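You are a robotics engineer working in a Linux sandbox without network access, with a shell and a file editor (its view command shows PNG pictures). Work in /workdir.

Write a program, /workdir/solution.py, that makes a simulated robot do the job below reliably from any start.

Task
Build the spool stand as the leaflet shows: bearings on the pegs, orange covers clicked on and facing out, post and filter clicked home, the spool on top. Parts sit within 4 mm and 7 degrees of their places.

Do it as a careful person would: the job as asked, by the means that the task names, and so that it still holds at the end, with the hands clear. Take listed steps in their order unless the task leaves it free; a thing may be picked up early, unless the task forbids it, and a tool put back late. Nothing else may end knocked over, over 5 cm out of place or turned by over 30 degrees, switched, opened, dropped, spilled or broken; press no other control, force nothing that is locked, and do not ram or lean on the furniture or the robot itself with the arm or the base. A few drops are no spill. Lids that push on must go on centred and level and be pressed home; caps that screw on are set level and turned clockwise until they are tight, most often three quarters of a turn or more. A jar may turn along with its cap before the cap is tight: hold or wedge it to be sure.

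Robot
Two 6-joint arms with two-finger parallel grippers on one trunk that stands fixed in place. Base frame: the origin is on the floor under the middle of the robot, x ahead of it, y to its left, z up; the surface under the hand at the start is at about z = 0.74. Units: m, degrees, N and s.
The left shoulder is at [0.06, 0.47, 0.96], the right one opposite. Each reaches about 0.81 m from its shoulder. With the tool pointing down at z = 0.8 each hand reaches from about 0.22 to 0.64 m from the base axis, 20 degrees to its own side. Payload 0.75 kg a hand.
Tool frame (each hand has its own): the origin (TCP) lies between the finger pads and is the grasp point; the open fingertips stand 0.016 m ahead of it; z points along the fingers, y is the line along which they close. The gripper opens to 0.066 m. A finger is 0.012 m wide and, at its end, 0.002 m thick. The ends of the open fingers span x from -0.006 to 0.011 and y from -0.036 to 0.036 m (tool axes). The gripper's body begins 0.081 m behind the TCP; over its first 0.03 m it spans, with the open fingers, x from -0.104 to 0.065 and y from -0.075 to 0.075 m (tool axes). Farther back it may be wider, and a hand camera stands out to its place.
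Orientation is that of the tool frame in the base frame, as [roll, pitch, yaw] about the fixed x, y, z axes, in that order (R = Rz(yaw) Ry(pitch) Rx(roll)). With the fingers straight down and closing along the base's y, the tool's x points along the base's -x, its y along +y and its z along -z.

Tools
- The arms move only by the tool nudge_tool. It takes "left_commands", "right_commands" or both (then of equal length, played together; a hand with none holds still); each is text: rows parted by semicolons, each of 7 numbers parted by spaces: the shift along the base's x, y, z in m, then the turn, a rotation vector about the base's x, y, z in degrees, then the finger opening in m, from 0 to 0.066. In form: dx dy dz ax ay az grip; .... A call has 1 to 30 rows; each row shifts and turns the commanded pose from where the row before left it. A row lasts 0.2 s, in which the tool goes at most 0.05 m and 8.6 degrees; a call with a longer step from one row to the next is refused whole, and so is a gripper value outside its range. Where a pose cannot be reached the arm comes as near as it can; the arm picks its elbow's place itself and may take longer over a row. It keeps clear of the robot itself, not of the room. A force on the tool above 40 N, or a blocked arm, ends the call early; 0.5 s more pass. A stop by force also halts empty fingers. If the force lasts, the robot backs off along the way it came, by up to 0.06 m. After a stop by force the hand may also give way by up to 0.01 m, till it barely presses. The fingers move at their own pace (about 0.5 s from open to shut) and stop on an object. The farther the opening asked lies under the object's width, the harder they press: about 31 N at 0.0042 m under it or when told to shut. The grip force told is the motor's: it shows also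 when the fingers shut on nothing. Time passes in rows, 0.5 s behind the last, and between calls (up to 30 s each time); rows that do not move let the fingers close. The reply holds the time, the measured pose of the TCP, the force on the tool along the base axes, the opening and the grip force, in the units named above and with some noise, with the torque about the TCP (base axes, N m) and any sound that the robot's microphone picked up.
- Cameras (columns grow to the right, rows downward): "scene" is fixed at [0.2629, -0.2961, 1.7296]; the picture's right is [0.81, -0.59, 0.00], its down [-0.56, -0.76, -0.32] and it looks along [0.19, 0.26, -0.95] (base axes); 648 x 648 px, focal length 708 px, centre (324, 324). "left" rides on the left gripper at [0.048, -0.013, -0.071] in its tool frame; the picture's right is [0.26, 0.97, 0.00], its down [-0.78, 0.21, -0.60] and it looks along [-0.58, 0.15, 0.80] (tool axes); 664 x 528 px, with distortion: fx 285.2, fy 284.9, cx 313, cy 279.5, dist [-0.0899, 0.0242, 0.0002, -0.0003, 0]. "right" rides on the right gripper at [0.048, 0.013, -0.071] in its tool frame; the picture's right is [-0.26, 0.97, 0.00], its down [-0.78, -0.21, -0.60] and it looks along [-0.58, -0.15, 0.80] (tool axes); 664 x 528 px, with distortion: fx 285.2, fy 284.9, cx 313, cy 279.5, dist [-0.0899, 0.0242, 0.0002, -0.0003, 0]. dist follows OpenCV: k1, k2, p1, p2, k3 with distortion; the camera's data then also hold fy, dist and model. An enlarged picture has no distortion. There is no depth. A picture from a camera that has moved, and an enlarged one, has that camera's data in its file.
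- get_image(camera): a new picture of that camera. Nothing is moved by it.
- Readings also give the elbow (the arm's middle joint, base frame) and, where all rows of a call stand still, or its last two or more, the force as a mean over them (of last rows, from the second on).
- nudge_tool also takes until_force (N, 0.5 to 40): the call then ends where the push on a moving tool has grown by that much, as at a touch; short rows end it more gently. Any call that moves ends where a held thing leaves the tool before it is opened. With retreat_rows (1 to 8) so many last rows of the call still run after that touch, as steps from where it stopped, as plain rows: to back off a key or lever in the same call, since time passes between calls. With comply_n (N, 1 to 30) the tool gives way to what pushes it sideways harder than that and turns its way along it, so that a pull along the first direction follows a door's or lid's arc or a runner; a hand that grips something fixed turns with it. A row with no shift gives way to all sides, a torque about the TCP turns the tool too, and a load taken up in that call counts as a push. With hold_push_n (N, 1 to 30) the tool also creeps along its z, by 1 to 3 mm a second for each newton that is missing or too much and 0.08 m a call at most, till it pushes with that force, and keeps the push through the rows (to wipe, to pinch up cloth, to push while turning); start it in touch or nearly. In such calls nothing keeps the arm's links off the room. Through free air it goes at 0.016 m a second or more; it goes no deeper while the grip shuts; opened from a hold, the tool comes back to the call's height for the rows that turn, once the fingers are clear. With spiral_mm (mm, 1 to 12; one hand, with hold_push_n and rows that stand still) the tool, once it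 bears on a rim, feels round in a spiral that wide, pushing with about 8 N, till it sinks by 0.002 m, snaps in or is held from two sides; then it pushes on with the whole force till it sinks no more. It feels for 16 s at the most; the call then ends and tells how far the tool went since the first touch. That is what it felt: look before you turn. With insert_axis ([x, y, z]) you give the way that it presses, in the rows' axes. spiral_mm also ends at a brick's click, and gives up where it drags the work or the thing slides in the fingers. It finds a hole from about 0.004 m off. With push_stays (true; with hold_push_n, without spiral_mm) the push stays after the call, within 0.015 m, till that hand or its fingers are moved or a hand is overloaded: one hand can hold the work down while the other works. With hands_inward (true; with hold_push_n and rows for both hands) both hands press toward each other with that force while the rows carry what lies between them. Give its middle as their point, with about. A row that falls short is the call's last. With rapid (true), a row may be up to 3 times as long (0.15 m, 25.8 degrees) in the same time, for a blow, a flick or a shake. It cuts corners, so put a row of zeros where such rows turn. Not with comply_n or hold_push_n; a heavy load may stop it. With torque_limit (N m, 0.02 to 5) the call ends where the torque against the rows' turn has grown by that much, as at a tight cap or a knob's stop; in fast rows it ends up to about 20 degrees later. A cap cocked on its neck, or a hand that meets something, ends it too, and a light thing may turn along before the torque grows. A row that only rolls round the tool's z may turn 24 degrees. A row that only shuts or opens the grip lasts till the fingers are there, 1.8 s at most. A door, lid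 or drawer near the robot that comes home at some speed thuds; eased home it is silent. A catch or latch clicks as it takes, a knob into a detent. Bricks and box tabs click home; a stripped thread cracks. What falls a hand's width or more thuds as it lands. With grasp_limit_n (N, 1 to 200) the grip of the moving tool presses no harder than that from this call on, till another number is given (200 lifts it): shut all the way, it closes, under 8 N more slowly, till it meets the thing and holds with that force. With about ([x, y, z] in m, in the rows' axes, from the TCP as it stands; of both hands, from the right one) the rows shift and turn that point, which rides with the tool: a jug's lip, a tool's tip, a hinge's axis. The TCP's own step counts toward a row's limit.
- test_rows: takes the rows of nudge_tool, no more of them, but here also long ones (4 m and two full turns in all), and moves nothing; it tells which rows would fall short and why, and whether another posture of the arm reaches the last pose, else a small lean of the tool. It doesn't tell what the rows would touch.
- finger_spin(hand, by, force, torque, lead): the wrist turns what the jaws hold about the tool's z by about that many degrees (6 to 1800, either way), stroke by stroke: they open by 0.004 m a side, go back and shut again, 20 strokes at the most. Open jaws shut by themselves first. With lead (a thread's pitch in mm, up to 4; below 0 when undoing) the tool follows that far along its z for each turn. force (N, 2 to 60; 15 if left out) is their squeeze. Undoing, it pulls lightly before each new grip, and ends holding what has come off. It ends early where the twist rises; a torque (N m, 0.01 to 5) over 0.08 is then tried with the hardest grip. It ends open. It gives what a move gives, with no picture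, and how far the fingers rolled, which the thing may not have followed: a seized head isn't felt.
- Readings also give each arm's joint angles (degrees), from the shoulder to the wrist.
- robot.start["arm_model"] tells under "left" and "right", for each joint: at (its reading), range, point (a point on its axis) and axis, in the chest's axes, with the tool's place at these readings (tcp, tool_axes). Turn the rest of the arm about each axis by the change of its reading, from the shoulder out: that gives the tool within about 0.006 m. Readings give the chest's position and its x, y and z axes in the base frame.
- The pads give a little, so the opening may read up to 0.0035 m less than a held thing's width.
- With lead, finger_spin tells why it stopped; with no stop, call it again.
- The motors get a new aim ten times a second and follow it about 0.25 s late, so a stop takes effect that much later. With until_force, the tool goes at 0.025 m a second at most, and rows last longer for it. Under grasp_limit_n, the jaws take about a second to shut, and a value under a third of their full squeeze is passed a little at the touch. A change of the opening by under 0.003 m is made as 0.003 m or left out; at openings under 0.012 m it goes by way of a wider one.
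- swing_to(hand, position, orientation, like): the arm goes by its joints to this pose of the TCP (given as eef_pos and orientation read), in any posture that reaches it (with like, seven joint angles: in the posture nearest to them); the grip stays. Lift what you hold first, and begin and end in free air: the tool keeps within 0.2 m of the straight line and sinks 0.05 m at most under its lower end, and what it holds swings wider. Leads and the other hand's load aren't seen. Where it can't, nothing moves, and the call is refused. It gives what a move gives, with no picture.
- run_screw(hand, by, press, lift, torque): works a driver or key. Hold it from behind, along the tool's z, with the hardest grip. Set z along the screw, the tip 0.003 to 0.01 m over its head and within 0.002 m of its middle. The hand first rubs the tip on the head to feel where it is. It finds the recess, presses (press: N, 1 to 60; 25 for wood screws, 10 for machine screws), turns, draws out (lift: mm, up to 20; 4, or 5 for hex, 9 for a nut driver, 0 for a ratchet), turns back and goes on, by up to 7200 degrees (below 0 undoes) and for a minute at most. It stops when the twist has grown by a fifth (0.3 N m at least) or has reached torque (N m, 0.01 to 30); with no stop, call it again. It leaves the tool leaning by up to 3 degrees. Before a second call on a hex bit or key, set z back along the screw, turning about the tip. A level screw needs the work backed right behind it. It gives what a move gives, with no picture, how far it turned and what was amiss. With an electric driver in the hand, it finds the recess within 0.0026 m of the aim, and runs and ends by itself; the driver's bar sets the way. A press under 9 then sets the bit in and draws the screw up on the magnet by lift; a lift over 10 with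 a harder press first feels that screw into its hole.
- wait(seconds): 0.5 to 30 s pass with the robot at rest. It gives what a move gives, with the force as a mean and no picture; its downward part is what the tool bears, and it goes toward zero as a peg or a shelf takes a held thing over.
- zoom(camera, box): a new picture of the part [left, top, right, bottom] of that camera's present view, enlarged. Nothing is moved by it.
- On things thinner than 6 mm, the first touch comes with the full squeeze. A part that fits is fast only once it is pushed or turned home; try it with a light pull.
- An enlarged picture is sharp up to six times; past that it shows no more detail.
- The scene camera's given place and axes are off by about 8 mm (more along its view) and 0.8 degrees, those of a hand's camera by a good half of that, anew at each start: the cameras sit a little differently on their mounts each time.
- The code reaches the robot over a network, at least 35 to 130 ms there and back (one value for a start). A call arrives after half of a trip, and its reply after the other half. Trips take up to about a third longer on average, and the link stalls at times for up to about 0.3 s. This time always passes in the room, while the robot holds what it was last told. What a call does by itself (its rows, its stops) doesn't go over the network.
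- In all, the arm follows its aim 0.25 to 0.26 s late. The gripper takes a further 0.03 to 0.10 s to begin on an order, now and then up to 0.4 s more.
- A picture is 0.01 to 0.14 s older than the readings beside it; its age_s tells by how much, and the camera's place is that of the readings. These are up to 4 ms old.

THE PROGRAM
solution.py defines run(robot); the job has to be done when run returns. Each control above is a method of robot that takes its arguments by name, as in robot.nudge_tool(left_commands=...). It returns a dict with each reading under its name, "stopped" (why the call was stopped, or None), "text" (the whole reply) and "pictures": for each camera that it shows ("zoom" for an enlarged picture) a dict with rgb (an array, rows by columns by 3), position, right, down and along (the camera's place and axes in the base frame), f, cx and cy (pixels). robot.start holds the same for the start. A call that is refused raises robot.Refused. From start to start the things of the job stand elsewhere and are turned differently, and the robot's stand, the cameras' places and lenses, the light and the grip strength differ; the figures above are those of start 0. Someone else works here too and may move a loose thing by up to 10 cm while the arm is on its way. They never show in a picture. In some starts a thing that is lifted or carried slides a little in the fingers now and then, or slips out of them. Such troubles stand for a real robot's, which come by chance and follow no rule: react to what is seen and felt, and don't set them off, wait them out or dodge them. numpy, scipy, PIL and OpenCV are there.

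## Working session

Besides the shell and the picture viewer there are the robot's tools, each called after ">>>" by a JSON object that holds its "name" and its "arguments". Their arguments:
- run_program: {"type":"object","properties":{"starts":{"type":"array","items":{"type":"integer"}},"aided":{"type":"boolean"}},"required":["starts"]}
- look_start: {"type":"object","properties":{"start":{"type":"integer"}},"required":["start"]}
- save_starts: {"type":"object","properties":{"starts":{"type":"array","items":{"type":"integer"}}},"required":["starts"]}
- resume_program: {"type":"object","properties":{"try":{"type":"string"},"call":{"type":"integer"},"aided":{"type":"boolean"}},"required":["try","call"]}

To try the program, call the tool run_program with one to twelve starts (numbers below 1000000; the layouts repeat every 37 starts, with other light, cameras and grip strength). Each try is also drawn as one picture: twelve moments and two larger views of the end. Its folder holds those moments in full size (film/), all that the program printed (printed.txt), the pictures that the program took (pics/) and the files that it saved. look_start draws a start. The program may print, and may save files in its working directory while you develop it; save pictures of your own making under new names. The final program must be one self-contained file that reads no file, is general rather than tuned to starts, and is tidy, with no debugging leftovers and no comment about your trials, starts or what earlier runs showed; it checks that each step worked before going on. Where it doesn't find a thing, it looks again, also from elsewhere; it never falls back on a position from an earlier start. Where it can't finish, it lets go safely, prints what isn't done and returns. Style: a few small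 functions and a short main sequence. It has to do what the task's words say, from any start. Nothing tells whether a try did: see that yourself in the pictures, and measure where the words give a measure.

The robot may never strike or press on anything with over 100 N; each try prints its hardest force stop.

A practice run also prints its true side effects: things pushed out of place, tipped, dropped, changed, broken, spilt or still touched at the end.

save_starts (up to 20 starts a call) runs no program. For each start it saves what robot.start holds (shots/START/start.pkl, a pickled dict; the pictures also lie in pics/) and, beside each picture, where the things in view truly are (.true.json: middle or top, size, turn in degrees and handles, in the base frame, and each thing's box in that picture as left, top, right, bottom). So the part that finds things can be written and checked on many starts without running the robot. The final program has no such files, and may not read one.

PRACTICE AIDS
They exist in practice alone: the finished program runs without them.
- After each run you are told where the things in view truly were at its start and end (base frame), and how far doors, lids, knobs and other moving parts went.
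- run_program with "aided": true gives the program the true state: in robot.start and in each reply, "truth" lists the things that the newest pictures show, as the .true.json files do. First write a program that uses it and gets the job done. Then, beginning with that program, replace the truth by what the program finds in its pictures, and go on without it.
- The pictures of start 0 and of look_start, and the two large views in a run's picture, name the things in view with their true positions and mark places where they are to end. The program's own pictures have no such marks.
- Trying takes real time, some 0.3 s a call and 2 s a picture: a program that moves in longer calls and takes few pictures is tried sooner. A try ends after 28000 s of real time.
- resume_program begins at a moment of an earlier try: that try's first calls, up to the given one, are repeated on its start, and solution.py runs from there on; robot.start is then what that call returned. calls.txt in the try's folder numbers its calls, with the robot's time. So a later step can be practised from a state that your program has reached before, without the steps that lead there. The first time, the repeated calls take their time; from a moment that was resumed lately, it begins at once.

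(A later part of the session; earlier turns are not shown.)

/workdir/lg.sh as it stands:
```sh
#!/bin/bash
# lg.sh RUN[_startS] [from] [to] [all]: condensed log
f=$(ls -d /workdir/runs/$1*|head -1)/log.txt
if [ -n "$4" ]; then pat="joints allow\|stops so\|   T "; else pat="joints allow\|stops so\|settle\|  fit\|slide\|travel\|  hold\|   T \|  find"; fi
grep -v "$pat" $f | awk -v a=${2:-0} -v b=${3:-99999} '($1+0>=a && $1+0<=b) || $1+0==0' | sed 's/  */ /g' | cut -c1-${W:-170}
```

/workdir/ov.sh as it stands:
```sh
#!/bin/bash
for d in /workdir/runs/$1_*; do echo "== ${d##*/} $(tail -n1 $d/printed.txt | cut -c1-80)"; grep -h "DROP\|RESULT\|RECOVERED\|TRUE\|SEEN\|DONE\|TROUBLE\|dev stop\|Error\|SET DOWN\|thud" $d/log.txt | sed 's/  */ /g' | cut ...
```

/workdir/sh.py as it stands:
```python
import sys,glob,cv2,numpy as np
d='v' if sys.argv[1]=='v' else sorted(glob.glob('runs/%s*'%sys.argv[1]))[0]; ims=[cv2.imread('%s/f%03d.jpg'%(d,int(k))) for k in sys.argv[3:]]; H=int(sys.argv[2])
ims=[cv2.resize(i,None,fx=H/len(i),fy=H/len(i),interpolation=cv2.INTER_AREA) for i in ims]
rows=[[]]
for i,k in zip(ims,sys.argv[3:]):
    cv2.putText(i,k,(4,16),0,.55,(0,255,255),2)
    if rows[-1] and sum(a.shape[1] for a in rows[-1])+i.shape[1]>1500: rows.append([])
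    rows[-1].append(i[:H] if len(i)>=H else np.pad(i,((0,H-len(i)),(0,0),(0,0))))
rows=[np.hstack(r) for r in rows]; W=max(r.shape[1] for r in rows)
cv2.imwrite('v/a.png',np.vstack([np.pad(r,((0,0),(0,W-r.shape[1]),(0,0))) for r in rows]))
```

>>> {"name": "run_program", "arguments": {"starts": [168,169,170,171,172,173,174]}}

```text
start 168: the program ran to its end; ended at 1441 s after 968 calls; force stops 0; side effects: none; picture: runs/056_start168/film.png
truly, at the start (base frame, m): stand base middle [0.483, -0.184, 0.756], turned -102.0 degrees; roller frame middle [0.339, -0.01, 0.75], turned -137.0 degrees; ball bearing middle [0.49, 0.225, 0.755], turned -90.0 degrees; ball bearing middle [0.49, 0.173, 0.755], turned -90.0 degrees; roller frame middle [0.345, 0.284, 0.75], turned -44.0 degrees; ball bearing middle [0.49, 0.121, 0.755], turned -90.0 degrees; ball bearing middle [0.49, 0.069, 0.755], turned -90.0 degrees; small spool middle [0.515, -0.356, 0.817], turned -14.0 degrees; frame cover middle [0.288, -0.135, 0.744], turned -19.0 degrees; frame cover middle [0.574, 0.25, 0.744], turned -67.0 degrees; guide post middle [0.278, -0.237, 0.78], turned -98.0 degrees; dust filter middle [0.436, -0.445, 0.751], turned -72.0 degrees; post holder middle [0.278, -0.237, 0.749], turned -98.0 degrees; bearing rack middle [0.49, 0.147, 0.748], turned -90.0 degrees; spool chock middle [0.515, -0.356, 0.75], turned -104.0 degrees
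truly, at the end (base frame, m): stand base middle [0.486, -0.182, 0.756], turned -99.0 degrees; roller frame middle [0.512, -0.165, 0.779], turned 171.0 degrees; ball bearing middle [0.465, -0.201, 0.789], turned 170.0 degrees; ball bearing middle [0.544, -0.214, 0.789], turned -13.0 degrees; roller frame middle [0.505, -0.206, 0.779], turned -9.0 degrees; ball bearing middle [0.552, -0.171, 0.789], turned -6.0 degrees; ball bearing middle [0.473, -0.158, 0.789], turned -5.0 degrees; small spool middle [0.509, -0.185, 0.859], turned 170.0 degrees; frame cover middle [0.504, -0.216, 0.788], turned -9.0 degrees; frame cover middle [0.514, -0.155, 0.788], turned 171.0 degrees; guide post middle [0.414, -0.17, 0.79], turned -99.0 degrees; dust filter middle [0.414, -0.17, 0.831], turned -99.0 degrees; post holder middle [0.278, -0.237, 0.749], turned -98.0 degrees; red tape gun middle [0.414, 0.549, 0.769], turned 10.0 degrees; spool chock middle [0.514, -0.356, 0.75], turned -104.0 degrees; bearing rack middle [0.49, 0.147, 0.748], turned -90.0 degrees
The spool stand is built.

start 169: the program ran to its end; ended at 1896 s after 1174 calls; force stops 0; side effects: none; picture: runs/056_start169/film.png
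truly, at the start (base frame, m): stand base middle [0.426, -0.122, 0.756], turned -96.0 degrees; roller frame middle [0.618, 0.101, 0.75], turned 93.0 degrees; ball bearing middle [0.5, 0.197, 0.755], turned -89.0 degrees; ball bearing middle [0.501, 0.145, 0.755], turned -89.0 degrees; roller frame middle [0.291, 0.119, 0.75], turned 151.0 degrees; ball bearing middle [0.502, 0.093, 0.755], turned -89.0 degrees; ball bearing middle [0.504, 0.041, 0.755], turned -89.0 degrees; small spool middle [0.509, -0.417, 0.817], turned 23.0 degrees; frame cover middle [0.258, -0.108, 0.744], turned -109.0 degrees; frame cover middle [0.311, 0.309, 0.744], turned 18.0 degrees; guide post middle [0.32, -0.316, 0.78], turned -114.0 degrees; dust filter middle [0.517, -0.243, 0.751], turned 23.0 degrees; bearing rack middle [0.502, 0.119, 0.748], turned -89.0 degrees; post holder middle [0.32, -0.316, 0.749], turned -114.0 degrees; red tape gun middle [0.414, 0.499, 0.769], turned 10.0 degrees; spool chock middle [0.509, -0.417, 0.75], turned -67.0 degrees
truly, at the end (base frame, m): stand base middle [0.425, -0.126, 0.756], turned -97.0 degrees; roller frame middle [0.45, -0.109, 0.779], turned 173.0 degrees; ball bearing middle [0.405, -0.146, 0.789], turned -22.0 degrees; ball bearing middle [0.485, -0.156, 0.789], turned -4.0 degrees; roller frame middle [0.445, -0.15, 0.779], turned -7.0 degrees; ball bearing middle [0.489, -0.113, 0.789], turned 5.0 degrees; ball bearing middle [0.41, -0.103, 0.789], turned -4.0 degrees; small spool middle [0.447, -0.131, 0.859], turned 9.0 degrees; frame cover middle [0.444, -0.16, 0.788], turned 173.0 degrees; frame cover middle [0.451, -0.099, 0.789], turned -7.0 degrees; guide post middle [0.352, -0.117, 0.79], turned -97.0 degrees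; dust filter middle [0.352, -0.117, 0.831], turned -97.0 degrees; post holder middle [0.321, -0.316, 0.749], turned -114.0 degrees; red tape gun middle [0.414, 0.499, 0.769], turned 10.0 degrees; spool chock middle [0.509, -0.417, 0.75], turned -67.0 degrees; brown carton right bottom flap middle [0.288, 0.705, 0.744], turned to -0.0 degrees (shut 90.0, open 0.0)
truly, parts that move: brown carton right bottom flap turns from 90 (shut) to 0 (open) degrees: -0 at the start, -0 to -0 on the way, -0 at the end; brown carton right top flap turns from 90 (shut) to 0 (open) degrees: -0 at the start, -0 to -0 on the way, -0 at the end; brown carton right wall turns from 90 (shut) to 0 (open) degrees: 2 at the start, 2 to 2 on the way, 2 at the end; brown carton back bottom flap turns from 90 (shut) to 0 (open) degrees: 0 at the start, 0 to 0 on the way, 0 at the end
Trying again: the frame is not where it was.
Trying again: the cover is not where it should be.
Trying again: the cover had to be dragged within reach first.
The spool stand is built.

start 170: the program ran to its end; ended at 1453 s after 950 calls; force stops 0; side effects: none; picture: runs/056_start170/film.png
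truly, at the start (base frame, m): stand base middle [0.481, -0.202, 0.756], turned 51.0 degrees; roller frame middle [0.277, 0.029, 0.75], turned 111.0 degrees; ball bearing middle [0.53, 0.158, 0.755], turned -96.0 degrees; ball bearing middle [0.525, 0.106, 0.755], turned -96.0 degrees; roller frame middle [0.411, 0.014, 0.75], turned -172.0 degrees; ball bearing middle [0.52, 0.054, 0.755], turned -96.0 degrees; ball bearing middle [0.515, 0.002, 0.755], turned -96.0 degrees; small spool middle [0.461, -0.388, 0.817], turned -20.0 degrees; frame cover middle [0.277, -0.224, 0.744], turned -52.0 degrees; frame cover middle [0.31, 0.208, 0.744], turned -137.0 degrees; guide post middle [0.288, -0.34, 0.78], turned -122.0 degrees; dust filter middle [0.314, -0.412, 0.751], turned 29.0 degrees; post holder middle [0.288, -0.34, 0.749], turned -122.0 degrees; bearing rack middle [0.522, 0.08, 0.748], turned -96.0 degrees; spool chock middle [0.461, -0.388, 0.75], turned -110.0 degrees; red tape gun middle [0.414, 0.449, 0.769], turned 10.0 degrees
truly, at the end (base frame, m): stand base middle [0.479, -0.203, 0.756], turned 51.0 degrees; roller frame middle [0.474, -0.172, 0.779], turned 141.0 degrees; ball bearing middle [0.506, -0.196, 0.789], turned -32.0 degrees; ball bearing middle [0.443, -0.146, 0.789], turned 128.0 degrees; roller frame middle [0.448, -0.205, 0.779], turned -39.0 degrees; ball bearing middle [0.416, -0.181, 0.789], turned -39.0 degrees; ball bearing middle [0.478, -0.231, 0.789], turned -36.0 degrees; small spool middle [0.461, -0.188, 0.859], turned -38.0 degrees; frame cover middle [0.442, -0.213, 0.788], turned 141.0 degrees; frame cover middle [0.48, -0.164, 0.788], turned -39.0 degrees; guide post middle [0.536, -0.249, 0.79], turned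 -130.0 degrees; dust filter middle [0.536, -0.249, 0.831], turned 51.0 degrees; post holder middle [0.288, -0.34, 0.749], turned -122.0 degrees; red tape gun middle [0.414, 0.449, 0.769], turned 10.0 degrees; spool chock middle [0.461, -0.388, 0.75], turned -110.0 degrees; brown carton right bottom flap middle [0.288, 0.655, 0.744], turned to -0.0 degrees (shut 90.0, open 0.0)
truly, parts that move: brown carton right bottom flap turns from 90 (shut) to 0 (open) degrees: -0 at the start, -0 to -0 on the way, -0 at the end; brown carton right wall turns from 90 (shut) to 0 (open) degrees: 2 at the start, 2 to 2 on the way, 2 at the end
The spool stand is built.

start 171: the program ran to its end; ended at 3461 s after 2276 calls; force stops 0; side effects: none; picture: runs/056_start171/film.png
truly, at the start (base frame, m): stand base middle [0.567, -0.162, 0.756], turned -12.0 degrees; roller frame middle [0.468, 0.049, 0.75], turned 177.0 degrees; ball bearing middle [0.583, 0.247, 0.755], turned -87.0 degrees; ball bearing middle [0.585, 0.195, 0.755], turned -87.0 degrees; roller frame middle [0.702, 0.154, 0.75], turned -89.0 degrees; ball bearing middle [0.587, 0.143, 0.755], turned -87.0 degrees; ball bearing middle [0.59, 0.091, 0.755], turned -87.0 degrees; small spool middle [0.513, -0.374, 0.817], turned -5.0 degrees; frame cover middle [0.403, -0.078, 0.744], turned 8.0 degrees; frame cover middle [0.41, 0.212, 0.744], turned -29.0 degrees; guide post middle [0.353, -0.211, 0.78], turned -91.0 degrees; dust filter middle [0.367, -0.344, 0.751], turned 34.0 degrees; post holder middle [0.353, -0.211, 0.749], turned -91.0 degrees; bearing rack middle [0.586, 0.169, 0.748], turned -87.0 degrees; spool chock middle [0.513, -0.374, 0.75], turned -95.0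 degrees
truly, at the end (base frame, m): stand base middle [0.548, -0.18, 0.756], turned 0.0 degrees; roller frame middle [0.36, 0.034, 0.746], turned -136.0 degrees; ball bearing middle [0.583, 0.247, 0.755], turned -87.0 degrees; ball bearing middle [0.585, 0.195, 0.755], turned -87.0 degrees; roller frame middle [0.568, -0.158, 0.779], turned 90.0 degrees; ball bearing middle [0.587, 0.143, 0.755], turned -87.0 degrees; ball bearing middle [0.59, 0.091, 0.755], turned -87.0 degrees; small spool middle [0.513, -0.374, 0.817], turned -5.0 degrees; frame cover middle [0.403, -0.078, 0.744], turned 8.0 degrees; frame cover middle [0.41, 0.212, 0.744], turned -29.0 degrees; post holder middle [0.353, -0.211, 0.749], turned -91.0 degrees; bearing rack middle [0.586, 0.169, 0.748], turned -87.0 degrees; red tape gun middle [0.514, 0.549, 0.769], turned 10.0 degrees; spool chock middle [0.513, -0.374, 0.75], turned -95.0 degrees
truly, parts that move: brown carton right wall turns from 90 (shut) to 0 (open) degrees: 2 at the start, 2 to 2 on the way, 2 at the end; brown carton right bottom flap turns from 90 (shut) to 0 (open) degrees: -0 at the start, -0 to -0 on the way, -0 at the end; brown carton back bottom flap turns from 90 (shut) to 0 (open) degrees: 0 at the start, 0 to 0 on the way, 0 at the end
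Trying again: a post is not in sight.
Trying again: the frame does not go in.
Trying again: the frame does not go in.
Trying again: the frame does not go in.
Trying again: the right hand is held up on its way to the frame.
Trying again: the frame is not where it was.
Trying again: the right hand is held up on its way to the frame.
Trying again: the frame is not where it was.
Trying again: the frame does not go in.
Trying again: the frame does not go in.
Trying again: the frame does not go in.
Trying again: the frame does not go in.
Trying again: the frame does not go in.
RuntimeError('dev stop')

start 172: the program ran to its end; ended at 1545 s after 960 calls; force stops 0; side effects: none; picture: runs/056_start172/film.png
truly, at the start (base frame, m): stand base middle [0.441, -0.177, 0.756], turned -85.0 degrees; roller frame middle [0.535, 0.291, 0.75], turned 14.0 degrees; ball bearing middle [0.456, 0.169, 0.755], turned -60.0 degrees; ball bearing middle [0.483, 0.124, 0.755], turned -60.0 degrees; roller frame middle [0.354, 0.252, 0.75], turned 61.0 degrees; ball bearing middle [0.509, 0.079, 0.755], turned -60.0 degrees; ball bearing middle [0.535, 0.034, 0.755], turned -60.0 degrees; small spool middle [0.515, -0.358, 0.817], turned -14.0 degrees; frame cover middle [0.362, -0.026, 0.744], turned -55.0 degrees; frame cover middle [0.623, 0.182, 0.744], turned -119.0 degrees; guide post middle [0.4, -0.312, 0.78], turned -89.0 degrees; dust filter middle [0.297, -0.29, 0.751], turned 28.0 degrees; bearing rack middle [0.496, 0.101, 0.748], turned -60.0 degrees; post holder middle [0.4, -0.312, 0.749], turned -89.0 degrees; spool chock middle [0.515, -0.358, 0.75], turned -104.0 degrees
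truly, at the end (base frame, m): stand base middle [0.441, -0.178, 0.756], turned -86.0 degrees; roller frame middle [0.465, -0.197, 0.779], turned 4.0 degrees; ball bearing middle [0.426, -0.202, 0.789], turned 8.0 degrees; ball bearing middle [0.505, -0.196, 0.788], turned 1.0 degrees; roller frame middle [0.462, -0.156, 0.779], turned -176.0 degrees; ball bearing middle [0.502, -0.152, 0.789], turned 2.0 degrees; ball bearing middle [0.422, -0.158, 0.789], turned 6.0 degrees; small spool middle [0.464, -0.177, 0.859], turned 133.0 degrees; frame cover middle [0.466, -0.208, 0.788], turned 4.0 degrees; frame cover middle [0.462, -0.146, 0.788], turned 4.0 degrees; guide post middle [0.368, -0.183, 0.79], turned -87.0 degrees; dust filter middle [0.368, -0.183, 0.831], turned 94.0 degrees; post holder middle [0.4, -0.312, 0.749], turned -89.0 degrees; red tape gun middle [0.464, 0.499, 0.769], turned 10.0 degrees; spool chock middle [0.515, -0.358, 0.75], turned -104.0 degrees; brown carton right bottom flap middle [0.338, 0.705, 0.744], turned to -0.0 degrees (shut 90.0, open 0.0)
truly, parts that move: brown carton right bottom flap turns from 90 (shut) to 0 (open) degrees: -0 at the start, -0 to -0 on the way, -0 at the end
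Trying again: the cover had to be dragged within reach first.
The spool stand is built.

start 173: the program ran to its end; ended at 1582 s after 958 calls; force stops 0; side effects: none; picture: runs/056_start173/film.png
truly, at the start (base frame, m): stand base middle [0.546, -0.345, 0.756], turned 10.0 degrees; roller frame middle [0.353, -0.149, 0.75], turned -61.0 degrees; ball bearing middle [0.592, -0.026, 0.755], turned -80.0 degrees; ball bearing middle [0.601, -0.078, 0.755], turned -80.0 degrees; roller frame middle [0.398, 0.083, 0.75], turned 127.0 degrees; ball bearing middle [0.61, -0.129, 0.755], turned -80.0 degrees; ball bearing middle [0.619, -0.18, 0.755], turned -80.0 degrees; small spool middle [0.536, -0.547, 0.817], turned -23.0 degrees; frame cover middle [0.384, -0.056, 0.744], turned -3.0 degrees; frame cover middle [0.306, 0.045, 0.744], turned -97.0 degrees; guide post middle [0.392, -0.348, 0.78], turned -73.0 degrees; dust filter middle [0.344, -0.25, 0.751], turned 145.0 degrees; post holder middle [0.392, -0.348, 0.749], turned -73.0 degrees; spool chock middle [0.536, -0.547, 0.75], turned -113.0 degrees
truly, at the end (base frame, m): stand base middle [0.546, -0.345, 0.756], turned 9.0 degrees; roller frame middle [0.522, -0.326, 0.779], turned -81.0 degrees; ball bearing middle [0.527, -0.366, 0.789], turned 109.0 degrees; ball bearing middle [0.515, -0.287, 0.789], turned 101.0 degrees; roller frame middle [0.563, -0.32, 0.779], turned 99.0 degrees; ball bearing middle [0.559, -0.28, 0.789], turned 101.0 degrees; small spool middle [0.543, -0.323, 0.859], turned -38.0 degrees; frame cover middle [0.512, -0.327, 0.788], turned 99.0 degrees; frame cover middle [0.574, -0.318, 0.788], turned -81.0 degrees; guide post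 middle [0.558, -0.418, 0.79], turned -172.0 degrees; dust filter middle [0.558, -0.418, 0.831], turned -171.0 degrees; post holder middle [0.393, -0.348, 0.749], turned -73.0 degrees; red tape gun middle [0.464, 0.349, 0.769], turned 10.0 degrees; brown carton right bottom flap middle [0.338, 0.555, 0.744], turned to -0.0 degrees (shut 90.0, open 0.0); brown carton back bottom flap middle [0.334, 0.585, 0.751], turned to 0.0 degrees (shut 90.0, open 0.0); brown carton right wall middle [0.42, 0.555, 0.744], turned to 2.0 degrees (shut 90.0, open 0.0)
truly, parts that move: brown carton right bottom flap turns from 90 (shut) to 0 (open) degrees: -0 at the start, -0 to -0 on the way, -0 at the end; brown carton back bottom flap turns from 90 (shut) to 0 (open) degrees: 0 at the start, 0 to 0 on the way, 0 at the end; brown carton right wall turns from 90 (shut) to 0 (open) degrees: 2 at the start, 2 to 2 on the way, 2 at the end
The spool stand is built.

start 174: the program ran to its end; ended at 1675 s after 1022 calls; force stops 0; side effects: none; picture: runs/056_start174/film.png
truly, at the start (base frame, m): stand base middle [0.403, -0.223, 0.756], turned -86.0 degrees; roller frame middle [0.573, -0.064, 0.75], turned 67.0 degrees; ball bearing middle [0.493, 0.128, 0.755], turned -95.0 degrees; ball bearing middle [0.489, 0.076, 0.755], turned -95.0 degrees; roller frame middle [0.298, 0.044, 0.75], turned 21.0 degrees; ball bearing middle [0.485, 0.024, 0.755], turned -95.0 degrees; ball bearing middle [0.481, -0.028, 0.755], turned -95.0 degrees; small spool middle [0.491, -0.43, 0.817], turned -33.0 degrees; frame cover middle [0.369, -0.076, 0.744], turned -43.0 degrees; frame cover middle [0.301, 0.158, 0.744], turned -131.0 degrees; guide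 post middle [0.33, -0.373, 0.78], turned -93.0 degrees; dust filter middle [0.363, -0.469, 0.751], turned -48.0 degrees; post holder middle [0.33, -0.373, 0.749], turned -93.0 degrees; bearing rack middle [0.487, 0.05, 0.748], turned -95.0 degrees; spool chock middle [0.491, -0.43, 0.75], turned -123.0 degrees; leaflet middle [0.751, -0.166, 0.873], turned -86.0 degrees
truly, at the end (base frame, m): stand base middle [0.403, -0.225, 0.756], turned -87.0 degrees; roller frame middle [0.425, -0.203, 0.779], turned -177.0 degrees; ball bearing middle [0.387, -0.248, 0.789], turned 5.0 degrees; ball bearing middle [0.467, -0.244, 0.789], turned -2.0 degrees; roller frame middle [0.427, -0.244, 0.779], turned 3.0 degrees; ball bearing middle [0.385, -0.203, 0.789], turned 1.0 degrees; ball bearing middle [0.465, -0.199, 0.789], turned 0.0 degrees; small spool middle [0.426, -0.224, 0.859], turned 6.0 degrees; frame cover middle [0.424, -0.193, 0.788], turned 3.0 degrees; frame cover middle [0.427, -0.254, 0.788], turned 3.0 degrees; guide post middle [0.33, -0.228, 0.79], turned -88.0 degrees; dust filter middle [0.33, -0.228, 0.831], turned 93.0 degrees; post holder middle [0.33, -0.373, 0.749], turned -93.0 degrees; red tape gun middle [0.414, 0.449, 0.769], turned 10.0 degrees; spool chock middle [0.491, -0.43, 0.75], turned -123.0 degrees; brown carton right wall middle [0.37, 0.655, 0.744], turned to 2.0 degrees (shut 90.0, open 0.0)
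truly, parts that move: brown carton right wall turns from 90 (shut) to 0 (open) degrees: 2 at the start, 2 to 2 on the way, 2 at the end; brown carton right bottom flap turns from 90 (shut) to 0 (open) degrees: -0 at the start, -0 to -0 on the way, -0 at the end; brown carton right top flap turns from 90 (shut) to 0 (open) degrees: -0 at the start, -0 to -0 on the way, -0 at the end; brown carton back wall turns from 90 (shut) to 0 (open) degrees: 178 at the start, 178 to 178 on the way, 178 at the end; brown carton back bottom flap turns from 90 (shut) to 0 (open) degrees: 0 at the start, 0 to 0 on the way, 0 at the end
Trying again: the frame is not where it was.
The spool stand is built.
```

```bash
cd /workdir; ./ov.sh 056; W=220 ./lg.sh 056_start171 0 330 | grep -v "grip" | head -120
```

```text
== 056_start168 The spool stand is built.
0:123 1:193 2:291 3:388 4:522 5:623 6:709 7:819 8:870 9:919 10:965 
== 056_start169 The spool stand is built.
 55 58 TROUBLE the frame is not where it was < approach < take
0:183 1:260 2:342 3:431 4:520 5:611 6:700 
 788 215 TROUBLE the cover is not where it should be < gauge < g
 833 259 TROUBLE the cover had to be dragged within reach first < drag < drag
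7:968 8:1016 9:1121 10:1172 
== 056_start170 The spool stand is built.
0:129 1:204 2:296 3:383 4:467 5:555 6:648 7:746 8:799 9:898 10:947 
== 056_start171 RuntimeError('dev stop')
 59 93 TROUBLE a post is not in sight < take_stock < persist
 326 252 TROUBLE the frame does not go in < start_in < g
 511 283 TROUBLE the frame does not go in < start_in < g
 696 313 TROUBLE the frame does not go in < start_in < g
 707 314 SET DOWN right
 787 442 TROUBLE the right hand is held up on its way to the frame < approach < take
 826 447 TROUBLE the frame is not where it was < approach < take
 866 452 TROUBLE the right hand is held up on its way to the frame < approach < take
 878 453 SET DOWN left
0:1009 
1014 521 TROUBLE the frame is not where it was < approach < take
1270 586 TROUBLE the frame does not go in < start_in < g
1459 623 TROUBLE the frame does not go in < start_in < g
1470 625 SET DOWN right
1704 690 TROUBLE the frame does not go in < start_in < g
1900 728 TROUBLE the frame does not go in < start_in < g
2104 767 TROUBLE the frame does not go in < start_in < g
2115 768 SET DOWN right
2274 819 SET DOWN right
2274 819 TROUBLE the frame has to be taken in another way < fetch < g
2276 819 dev stop

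== 056_start172 The spool stand is built.
0:133 1:214 2:295 3:374 4:455 5:561 6:631 
 643 187 TROUBLE the cover had to be dragged within reach first < drag < drag
7:759 8:816 9:912 10:958 
== 056_start173 The spool stand is built.
0:129 1:202 2:316 3:433 4:517 5:595 6:676 7:753 8:802 9:908 10:955 
== 056_start174 The spool stand is built.
 53 61 TROUBLE the frame is not where it was < approach < take
0:173 1:266 2:370 3:465 4:550 5:637 6:738 7:816 8:878 9:976 10:1019 
 24 17 offsets [-0.5 0.3 -1.1 -0.3 0.6 -4.8] [ 1.3 -0.7 -0.4 -2.1 -1.8 -1.3]
 26 39 recognise frame [714. 159. 750.] -> 0.89 [714. 159. 750.] up [-0. 0. 1.] x [ 0. -1.]
 29 41 recognise frame [477. 51. 750.] -> 0.83 [476. 51. 750.] up [-0. -0. 1.] x [-1. 0.1]
 32 46 recognise cover [417. 215. 744.] -> 0.88 [416. 215. 745.] up [ 0. -0. 1.] x [-0.9 0.5]
 34 47 recognise cover [412. -77. 744.] -> 0.85 [412. -78. 745.] up [-0. -0. 1.] x [1. 0.1]
 36 49 recognise filter [ 378. -344. 751.] -> 0.50 [ 378. -344. 751.] up [-1. -0. 0.] x [ 0. -0.]
 38 54 recognise bearing [601. 95. 756.] -> 0.62 [602. 95. 756.] up [0. 0. 1.] x [1. 0.1]
 40 55 recognise bearing [593. 252. 756.] -> 0.52 [600. 259. 756.] up [ 0. -0. 1.] x [0.6 0.8]
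 42 56 recognise bearing [596. 200. 755.] -> 0.53 [600. 203. 755.] up [ 0. -0. 1.] x [-0.3 1. ]
 44 56 recognise bearing [598. 146. 756.] -> 0.59 [599. 148. 756.] up [0. 0. 1.] x [0.8 0.6]
 46 64 recognise post in its holder [ 363. -212. 777.] -> 0.40 [ 363. -212. 777.] up [ 0. -0. 1.] x [0. 1.]
 48 65 recognise post in its holder [ 290. -461. 777.] -> 0.17 [ 282. -435. 777.] up [-0. -0. 1.] x [1. 0.]
 51 66 recognise post in its holder [524. 494. 777.] -> 0.10 [556. 489. 777.] up [0. 0. 1.] x [0.4 0.9]
 53 84 recognise post [533. -81. 763.] -> 0.37 [532. -84. 763.] up [ 0. 1. -0.] x [ 1. -0.2]
 56 88 recognise post [ 370. -206. 751.] -> 0.31 [ 363. -216. 748.] up [-0. 1. 0.] x [0.5 0.9]
 59 93 recognise post [628. 510. 748.] -> 0.21 [617. 500. 748.] up [-0. 1. -0.] x [0. 1.]
 59 93 SURVEY base[ 577. -161. 758.] choc[ 525. -374. 750.] spoo[ 525. -374. 817.] leaf[ 896. -151. 872.] rack[597. 173. 746.] fram[714. 159. 750.] fram[476. 51. 750.] cove[416. 215. 745.] cove[412. -78. 745.] filt[ 378.
 59 93 TROUBLE a post is not in sight < take_stock < persist
 105 123 offsets [-0.5 0.3 -1. -0.3 0.6 -4.7] [ 1.1 -0.7 -0.5 -2. -1.8 -1.6]
 107 131 recognise bearing [592. 253. 756.] -> 0.70 [591. 253. 756.] up [-0. -0. 1.] x [-0.2 1. ]
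 110 146 recognise post in its holder [ 363. -212. 777.] -> 0.56 [ 363. -212. 777.] up [ 0. -0. 1.] x [0. 1.]
 110 146 SURVEY base[ 577. -160. 758.] choc[ 525. -374. 750.] spoo[ 526. -374. 817.] leaf[ 896. -151. 872.] rack[596. 174. 746.] fram[713. 160. 750.] fram[476. 52. 750.] cove[416. 215. 745.] cove[412. -78. 745.] filt[ 37
 133 228 route frame 7.3 -1 at [35.4 0. 20.5] z [ 0. 0. -1.] y [ 0. -1. 0.] w 28 tw 0 => at [-0.4 7.4 7.6] z [ 0.3 -1. 0. ] y [ 0. 0. -1.] w 15 tw 0
 147 228 route frame 5.3 -1 at [36. -0.1 20.7] z [ 0. -0. -1.] y [ 0. -1. 0.] w 28 tw 0 => at [-0.4 7.4 7.6] z [ 0.3 -1. 0. ] y [ 0. 0. -1.] w 15 tw 0
 166 231 route frame 1.8 1 at [0.1 6.2 5.5] z [ 0.3 -1. -0. ] y [-0. 0. -1.] w 15 tw 0 => None
 174 233 MISS [ 0.9 0.2 20.8 2.9 2. 2.1] tilt 92 0
 182 233 MISS [-1.5 -0.6 17. -0.3 0.2 0.4] tilt 90 0
 190 234 MISS [ 0.6 0.2 20.1 -0.2 -0.1 -0.2] tilt 90 0
 194 235 MISS [ 0.4 -0.3 19.1 -0.5 0.2 -0.1] tilt 90 0
 198 235 MISS [-1. 0.8 18.2 -0.2 0.6 -0.1] tilt 91 0
 202 236 MISS [ 0. 0.5 17.6 -0.3 0.4 -0. ] tilt 90 0
 206 237 MISS [ 0.5 0.2 15.9 -0.4 0.1 0.1] tilt 90 0
 210 237 MISS [ 0.1 -0.2 14.6 -0.4 -0.3 0.3] tilt 90 0
 213 238 MISS [-0. -0.1 11.5 -0.5 -0.4 0.2] tilt 90 0
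 217 239 MISS [ 0.1 -0.2 5.6 -0.4 -0.4 -0.2] tilt 90 0
 221 239 MISS [ 0.6 0.6 4.4 -0.2 -0.4 -0.1] tilt 90 0
 225 240 MISS [ 0.8 0.6 4.5 -0.4 0.1 -0.1] tilt 90 0
 229 240 MISS [ 1. 0.6 4.7 -0.5 0.8 -0.1] tilt 91 0
 236 241 MISS [ 0.8 0.7 4.6 -0.6 -0.1 0.1] tilt 90 0
 243 242 MISS [ 0.8 0.1 5. -0.5 -0.1 0.3] tilt 90 0
 250 243 MISS [ 0.5 -0.3 5.3 -0.1 0.2 -0.1] tilt 90 0
 254 244 MISS [ 0.8 0.2 4.6 0.4 0.6 -0.1] tilt 91 0
 258 244 MISS [ 0.9 0.3 4.6 0.3 0.4 -0.2] tilt 90 0
 262 245 MISS [ 0.9 0.3 4.6 0.2 0.4 -0.2] tilt 90 0
 269 246 MISS [0.7 0.1 5.3 0.3 1. 0.3] tilt 91 0
 273 246 MISS [0.7 0.1 4.5 0.5 0.3 0. ] tilt 90 0
 277 247 MISS [ 0.8 0.2 4.6 0.3 0.5 -0.2] tilt 91 0
 281 248 MISS [ 0.8 0.2 4.8 0.2 0.8 -0.2] tilt 91 0
 288 248 MISS [ 0.7 0.6 4.6 -0.3 -0.3 0. ] tilt 90 0
 295 249 MISS [ 0.5 0.7 4.5 -0.5 -0.5 0.2] tilt 90 0
 302 250 MISS [ 0.5 -0.5 5.4 0.6 0.4 0.3] tilt 90 0
 306 250 MISS [ 0.6 -0.2 4.7 1. 0.6 0.1] tilt 91 0
 310 251 MISS [ 0.6 0.2 4.5 0.2 0. -0.2] tilt 90 0
 314 251 MISS [ 0.6 0.2 4.5 0.4 0. -0.2] tilt 90 0
 321 252 MISS [ 0.7 0.2 4.6 0.4 0.2 -0.2] tilt 90 0
 326 252 TROUBLE the frame does not go in < start_in < g
```

View /workdir/runs/056_start171/film.png

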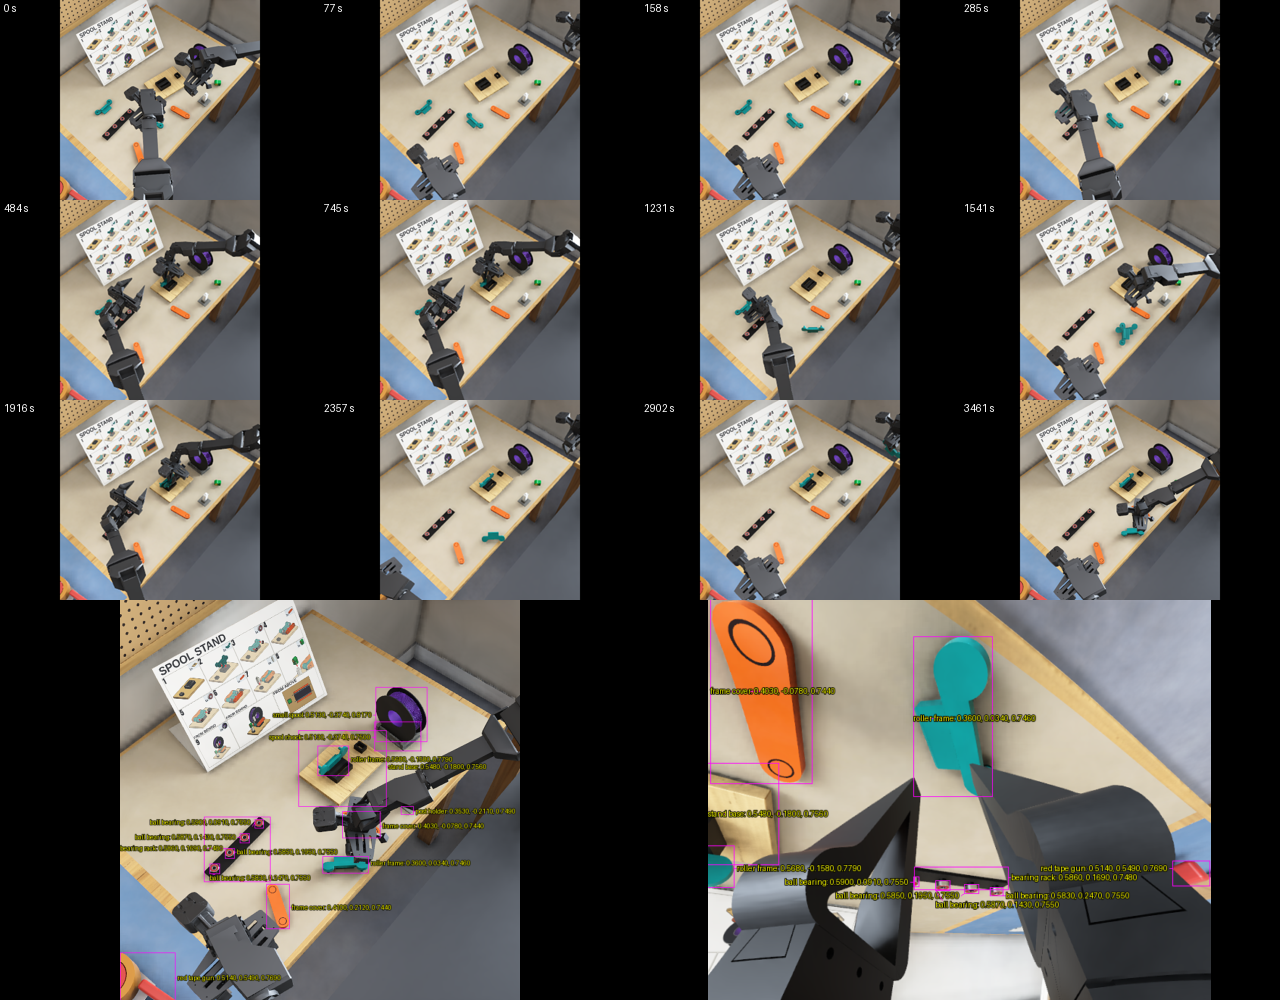

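```bash
cd /workdir && W=230 ./lg.sh 056_start171 0 24 all | grep fit; W=230 ./lg.sh 056_start171 205 262 all; for s in 168 169 170 172 173 174; do W=230 ./lg.sh 056_start$s 0 24 all | grep "fit\|offsets"; done
```

```text
 12 1 fit f001 fin 0.93 f[-0.6 -1.1 1.7 0.1 0. -0.3]
 23 1 fit f002 fin 0.62 f[ 1.4 0.6 0.6 -0. 0. -0.5]
 206 237 fit f040 bas 0.93 fra 0.83 fin 0.16 fra[ 0. -2.2 -0. 0.2 0. 0.7]
 206 237 MISS [ 0.5 0.2 15.9 -0.4 0.1 0.1] tilt 90 0
 208 237 settle right None miss [ 0.2 -0.1 1.2 -0.5 0.1 0.3] F [-10.5 -4.8 1.2]
 210 237 fit f041 bas 0.94 fra 0.78 fin 0.19 fra[ 0. -2.2 0.1 0.8 0.1 0.8]
 210 237 MISS [ 0.1 -0.2 14.6 -0.4 -0.3 0.3] tilt 90 0
 211 237 settle right None miss [ 0.2 -0.4 0.3 -0.5 -0.1 0.2] F [-12. -5.8 3.2]
 213 238 fit f042 bas 0.92 fra 0.74 fin 0.22 fra[ 0. -2.2 0. 1.1 -0. 0.8]
 213 238 MISS [-0. -0.1 11.5 -0.5 -0.4 0.2] tilt 90 0
 215 238 settle right None miss [-0. -0. 0.6 -0.2 -0.1 -0.1] F [-15.2 -6.9 2.2]
 217 239 fit f043 bas 0.89 fra 0.78 fin 0.21 fra[ 0.1 -2.3 -0. 1.5 0. 1. ]
 217 239 MISS [ 0.1 -0.2 5.6 -0.4 -0.4 -0.2] tilt 90 0
 219 239 settle right None miss [ 0.7 0.8 6.8 -0.2 -0.2 -0.1] F [-19.5 -8.9 5.9]
 221 239 fit f044 bas 0.87 fra 0.81 fin 0.21 fra[-0. -2.3 0. 1.7 -0.1 1. ]
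 221 239 MISS [ 0.6 0.6 4.4 -0.2 -0.4 -0.1] tilt 90 0
 223 239 settle right None miss [ 0.8 0.6 6.5 -0.3 0.1 -0. ] F [-20.3 -11. 8.2]
 225 240 fit f045 bas 0.86 fra 0.79 fin 0.22 fra[ 0.1 -2.2 -0. 1.7 0.1 1. ]
 225 240 MISS [ 0.8 0.6 4.5 -0.4 0.1 -0.1] tilt 90 0
 227 240 settle right None miss [ 0.9 0.5 6.6 -0.5 0.6 -0.1] F [-9.1 -6.2 11.2]
 229 240 fit f046 bas 0.86 fra 0.79 fin 0.19 fra[ 0. -2.2 -0.1 1.5 0. 1. ]
 229 240 MISS [ 1. 0.6 4.7 -0.5 0.8 -0.1] tilt 91 0
 234 240 settle right None miss [ 0.7 0.6 -1.6 -0.5 0.4 0.1] F [2.3 1.5 0.7]
 236 241 fit f047 bas 0.87 fra 0.82 fin 0.22 fra[-0. -2.2 0.1 1.9 0. 1.1]
 236 241 MISS [ 0.8 0.7 4.6 -0.6 -0.1 0.1] tilt 90 0
 241 241 settle right None miss [ 0.6 -0.1 -1. -0.4 0.2 0.4] F [-19.1 -8.9 2. ]
 243 242 fit f048 bas 0.86 fra 0.82 fin 0.18 fra[ 0. -2.3 -0.1 2.3 0. 1.1]
 243 242 MISS [ 0.8 0.1 5. -0.5 -0.1 0.3] tilt 90 0
 248 242 settle right None miss [ 0.6 -0.1 -1.3 -0.1 -0.2 -0.1] F [15.1 6.6 -1.1]
 250 243 fit f049 bas 0.88 fra 0.82 fin 0.15 fra[ 0.1 -2.2 -0.2 1.9 0.1 1. ]
 250 243 MISS [ 0.5 -0.3 5.3 -0.1 0.2 -0.1] tilt 90 0
 252 243 settle right None miss [ 1. 0.3 6.5 0.3 0.1 -0. ] F [-22. -10.9 11. ]
 254 244 fit f050 bas 0.90 fra 0.78 fin 0.15 fra[ 0. -2.1 -0.1 1.3 0. 1. ]
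 254 244 MISS [ 0.8 0.2 4.6 0.4 0.6 -0.1] tilt 91 0
 256 244 settle right None miss [ 0.8 0.2 6.6 0.3 0.8 -0.1] F [-23.4 -11.9 12.5]
 258 244 fit f051 bas 0.87 fra 0.79 fin 0.21 fra[-0. -2.1 0.1 1.7 0. 1. ]
 258 244 MISS [ 0.9 0.3 4.6 0.3 0.4 -0.2] tilt 90 0
 260 244 settle right None miss [ 0.9 0.2 6.7 0.2 0.4 -0.2] F [-5.7 -3.9 12. ]
 262 245 fit f052 bas 0.87 fra 0.78 fin 0.20 fra[ 0. -2.2 -0.1 1.8 0. 1.1]
 262 245 MISS [ 0.9 0.3 4.6 0.2 0.4 -0.2] tilt 90 0
 12 1 fit f001 fin 0.99 f[ 2.4 -4.6 -9.4 0.3 -0.1 -0.7]
 23 1 fit f002 fin 0.93 f[ 1.6 -1.1 -5.2 0.2 -0.3 -0.4]
 24 12 offsets [-0.4 0.1 -0.5 0.5 -0.1 4.3] [-1.1 -0.4 0.2 1.4 -0.2 -1.4]
 12 1 fit f001 fin 0.97 f[-0.6 -0.9 2. -0.7 -0.4 -0. ]
 23 1 fit f002 fin 0.94 f[ 3.2 -2.6 -13. -0.1 -0.5 -0.2]
 24 13 offsets [ 0.6 -0.1 0.1 -2. 0.3 0.8] [-1.1 -0.2 -0.3 2.5 1.7 -3.2]
 12 1 fit f001 fin 0.98
 23 1 fit f002 fin 0.97 f[ 1.3 -0.5 -1.6 0.6 -0.1 -0.1]
 24 14 offsets [-0.5 -0.1 -0.2 1.4 1.7 0. ] [ 0.7 -0.5 0.5 -3. 0.9 1.7]
 12 1 fit f001 fin 0.98 f[-2.4 -0.5 10.8 -0.2 -0.4 0. ]
 23 1 fit f002 fin 0.95 f[-1.4 -0.5 6.3 0.4 -0.3 0. ]
 24 14 offsets [ 0.3 0. -0.4 -1.1 -0.6 0.2] [-1.3 -0.5 0.1 2.4 -0.3 0.8]
 12 1 fit f001 fin 0.99 f[ 2.8 1.5 -5.7 0.1 -0.3 0.3]
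 23 1 fit f002 fin 0.97 f[ 0.4 0.5 -1.4 -0.2 -0.3 0.2]
 24 13 offsets [ 0.1 -0.1 0.1 -3.1 1. 3.3] [ 0.2 -0.1 -0.5 0.1 -0.8 -0.6]
 12 1 fit f001 fin 0.97 f[-2.4 0.2 10.7 -0. -0.1 0.1]
 23 1 fit f002 fin 0.97 f[ 0.1 -1.2 -1.1 0.6 -0.2 0.1]
 24 14 offsets [ 1.5 0.2 -0.3 -4.2 -0.7 -1.4] [-0.4 -0.1 0. 0.4 0.1 1.5]
```

```bash
cd /workdir && python3 sh.py 056_start171 528 1 2 && cp v/a.png v/b.png && python3 sh.py 056_start171 560 45
```

```text
(no output)
```

View /workdir/v/b.png

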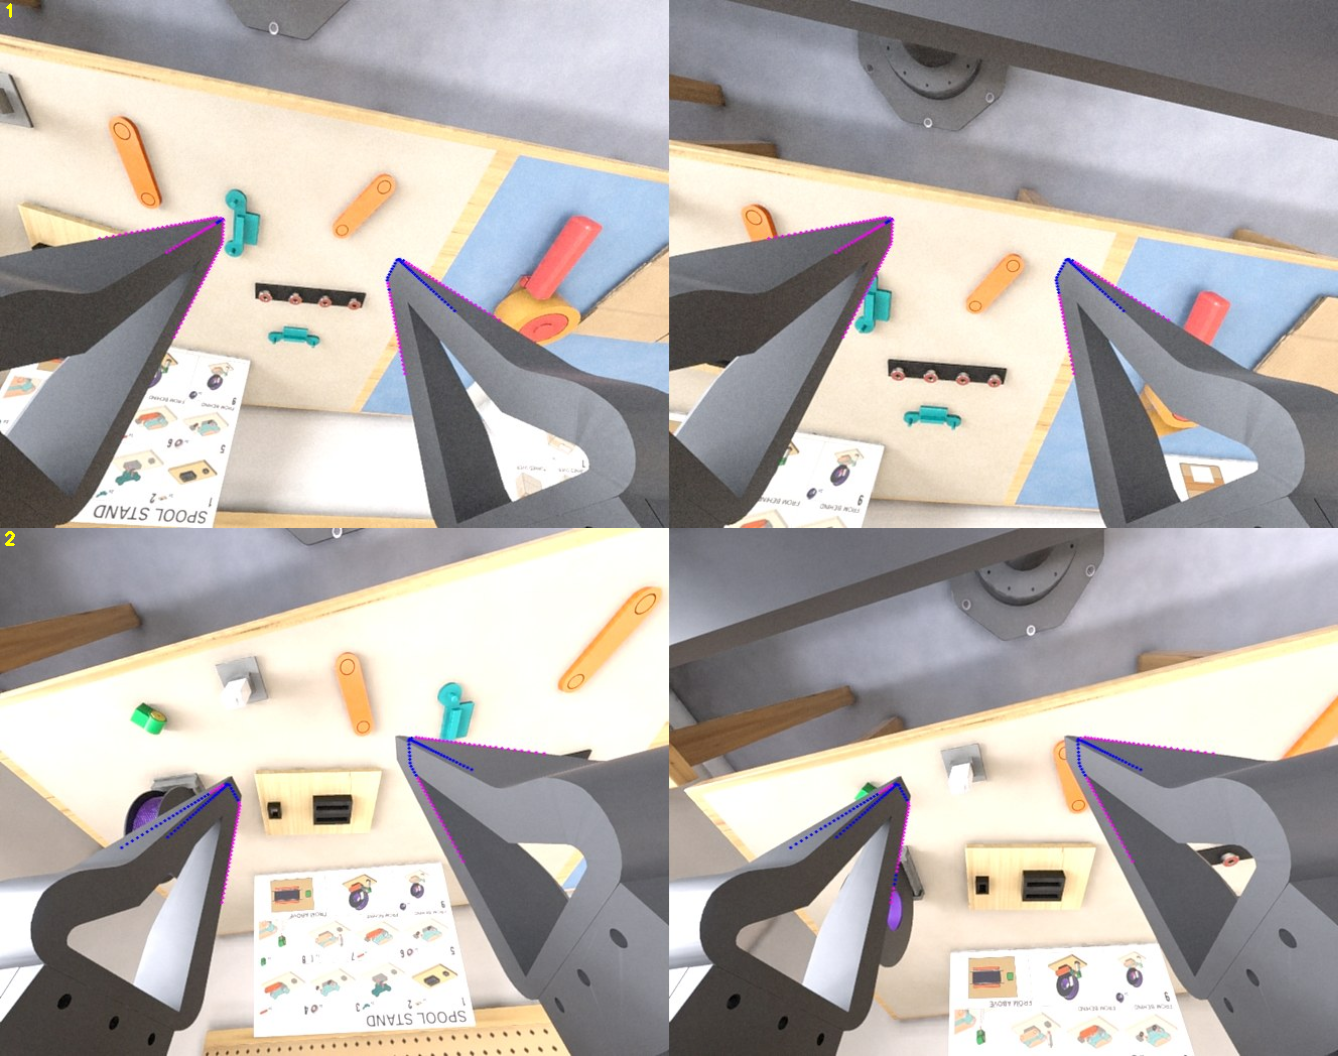

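View /workdir/v/a.png

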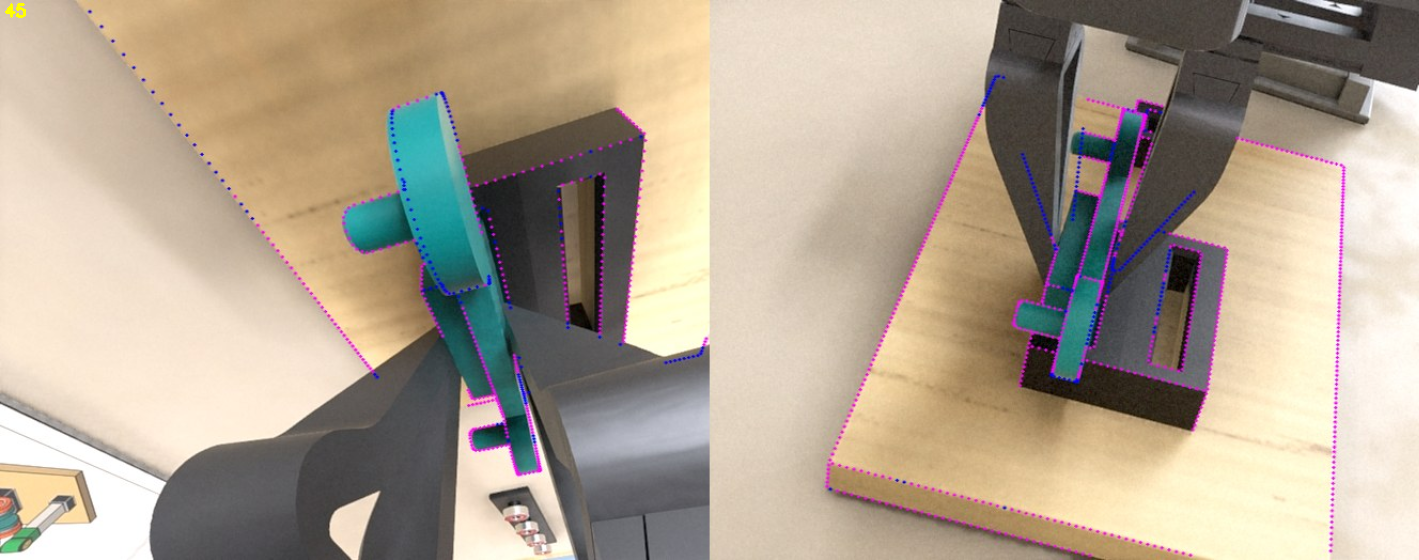

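```bash
cd /workdir && for d in runs/*; do n=$(ls $d/pics 2>/dev/null | grep -c zoom.png); s=$(ls $d | grep -c '^sur_0_'); [ "$n" -gt 9 ] && echo -n "${d##*/}:$n:$s "; done; echo; ls v | head -150 | tr '\n' ' '; ls shots | tr '\n' ' '; cat runs/056_start171/pics/$(ls runs/056_start171/pics | grep zoom.json | head -1)
```

```text
053_start149:478:1 053_start151:506:1 054_start153:381:1 054_start155:428:1 054_start157:534:1 054_start159:398:1 054_start161:486:1 054_start163:495:1 054_start165:433:1 055_start150:386:1 055_start152:377:1 055_start154:486:1 055_start156:127:1 055_start158:470:1 055_start160:136:1 055_start162:575:1 056_start168:383:1 056_start169:439:1 056_start170:362:1 056_start171:854:1 056_start172:358:1 056_start173:348:1 056_start174:383:1 
A.pkl B.pkl a.jpg a.png b.png c.png cal.pkl cal.py cal2.py cal3.py cal4.pkl cal4.py cal5.py cal6.py cal7.py cal8.py crop.py depths.py det.py det2.pkl det2.py dims.py doe.py f.py f000.jpg f001.jpg f002.jpg f003.jpg f004.jpg f005.jpg f006.jpg f007.jpg f008.jpg f009.jpg f010.jpg f012.jpg f013.jpg f014.jpg f015.jpg f016.jpg f017.jpg f018.jpg f019.jpg f020.jpg f021.jpg f022.jpg f023.jpg f024.jpg f025.jpg f026.jpg f027.jpg f028.jpg f029.jpg f032.jpg f033.jpg f034.jpg f035.jpg f036.jpg f037.jpg f038.jpg f039.jpg f040.jpg f041.jpg f042.jpg f043.jpg f044.jpg f045.jpg f046.jpg f047.jpg f048.jpg f049.jpg f051.jpg f052.jpg f053.jpg f054.jpg f055.jpg f056.jpg f057.jpg f058.jpg f059.jpg f060.jpg f061.jpg f062.jpg f063.jpg f064.jpg f065.jpg f066.jpg f067.jpg f068.jpg f069.jpg f070.jpg f071.jpg f072.jpg f073.jpg f074.jpg f075.jpg f076.jpg f077.jpg f078.jpg f079.jpg f080.jpg f081.jpg f082.jpg f083.jpg f084.jpg f085.jpg f086.jpg f087.jpg f088.jpg f089.jpg f092.jpg f093.jpg f094.jpg f095.jpg f096.jpg f097.jpg f098.jpg f099.jpg f100.jpg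 f101.jpg f102.jpg f103.jpg f104.jpg f105.jpg f106.jpg f107.jpg f108.jpg f109.jpg f110.jpg f111.jpg f112.jpg f113.jpg f114.jpg f115.jpg f116.jpg f117.jpg f118.jpg f119.jpg f120.jpg f121.jpg f122.jpg f123.jpg f124.jpg f125.jpg f126.jpg f127.jpg f128.jpg f129.jpg f130.jpg f131.jpg 0 1 10 11 12 13 14 15 16 17 18 19 2 3 4 5 6 7 8 9 {"position": [0.2725, 0.116, 1.0872], "right": [-0.2515, 0.9678, -0.0083], "down": [0.7473, 0.1997, 0.6338], "along": [0.6151, 0.1532, -0.7735], "f": 261.3, "cx": 311.7, "cy": 276.5, "age_s": 0.027}
```

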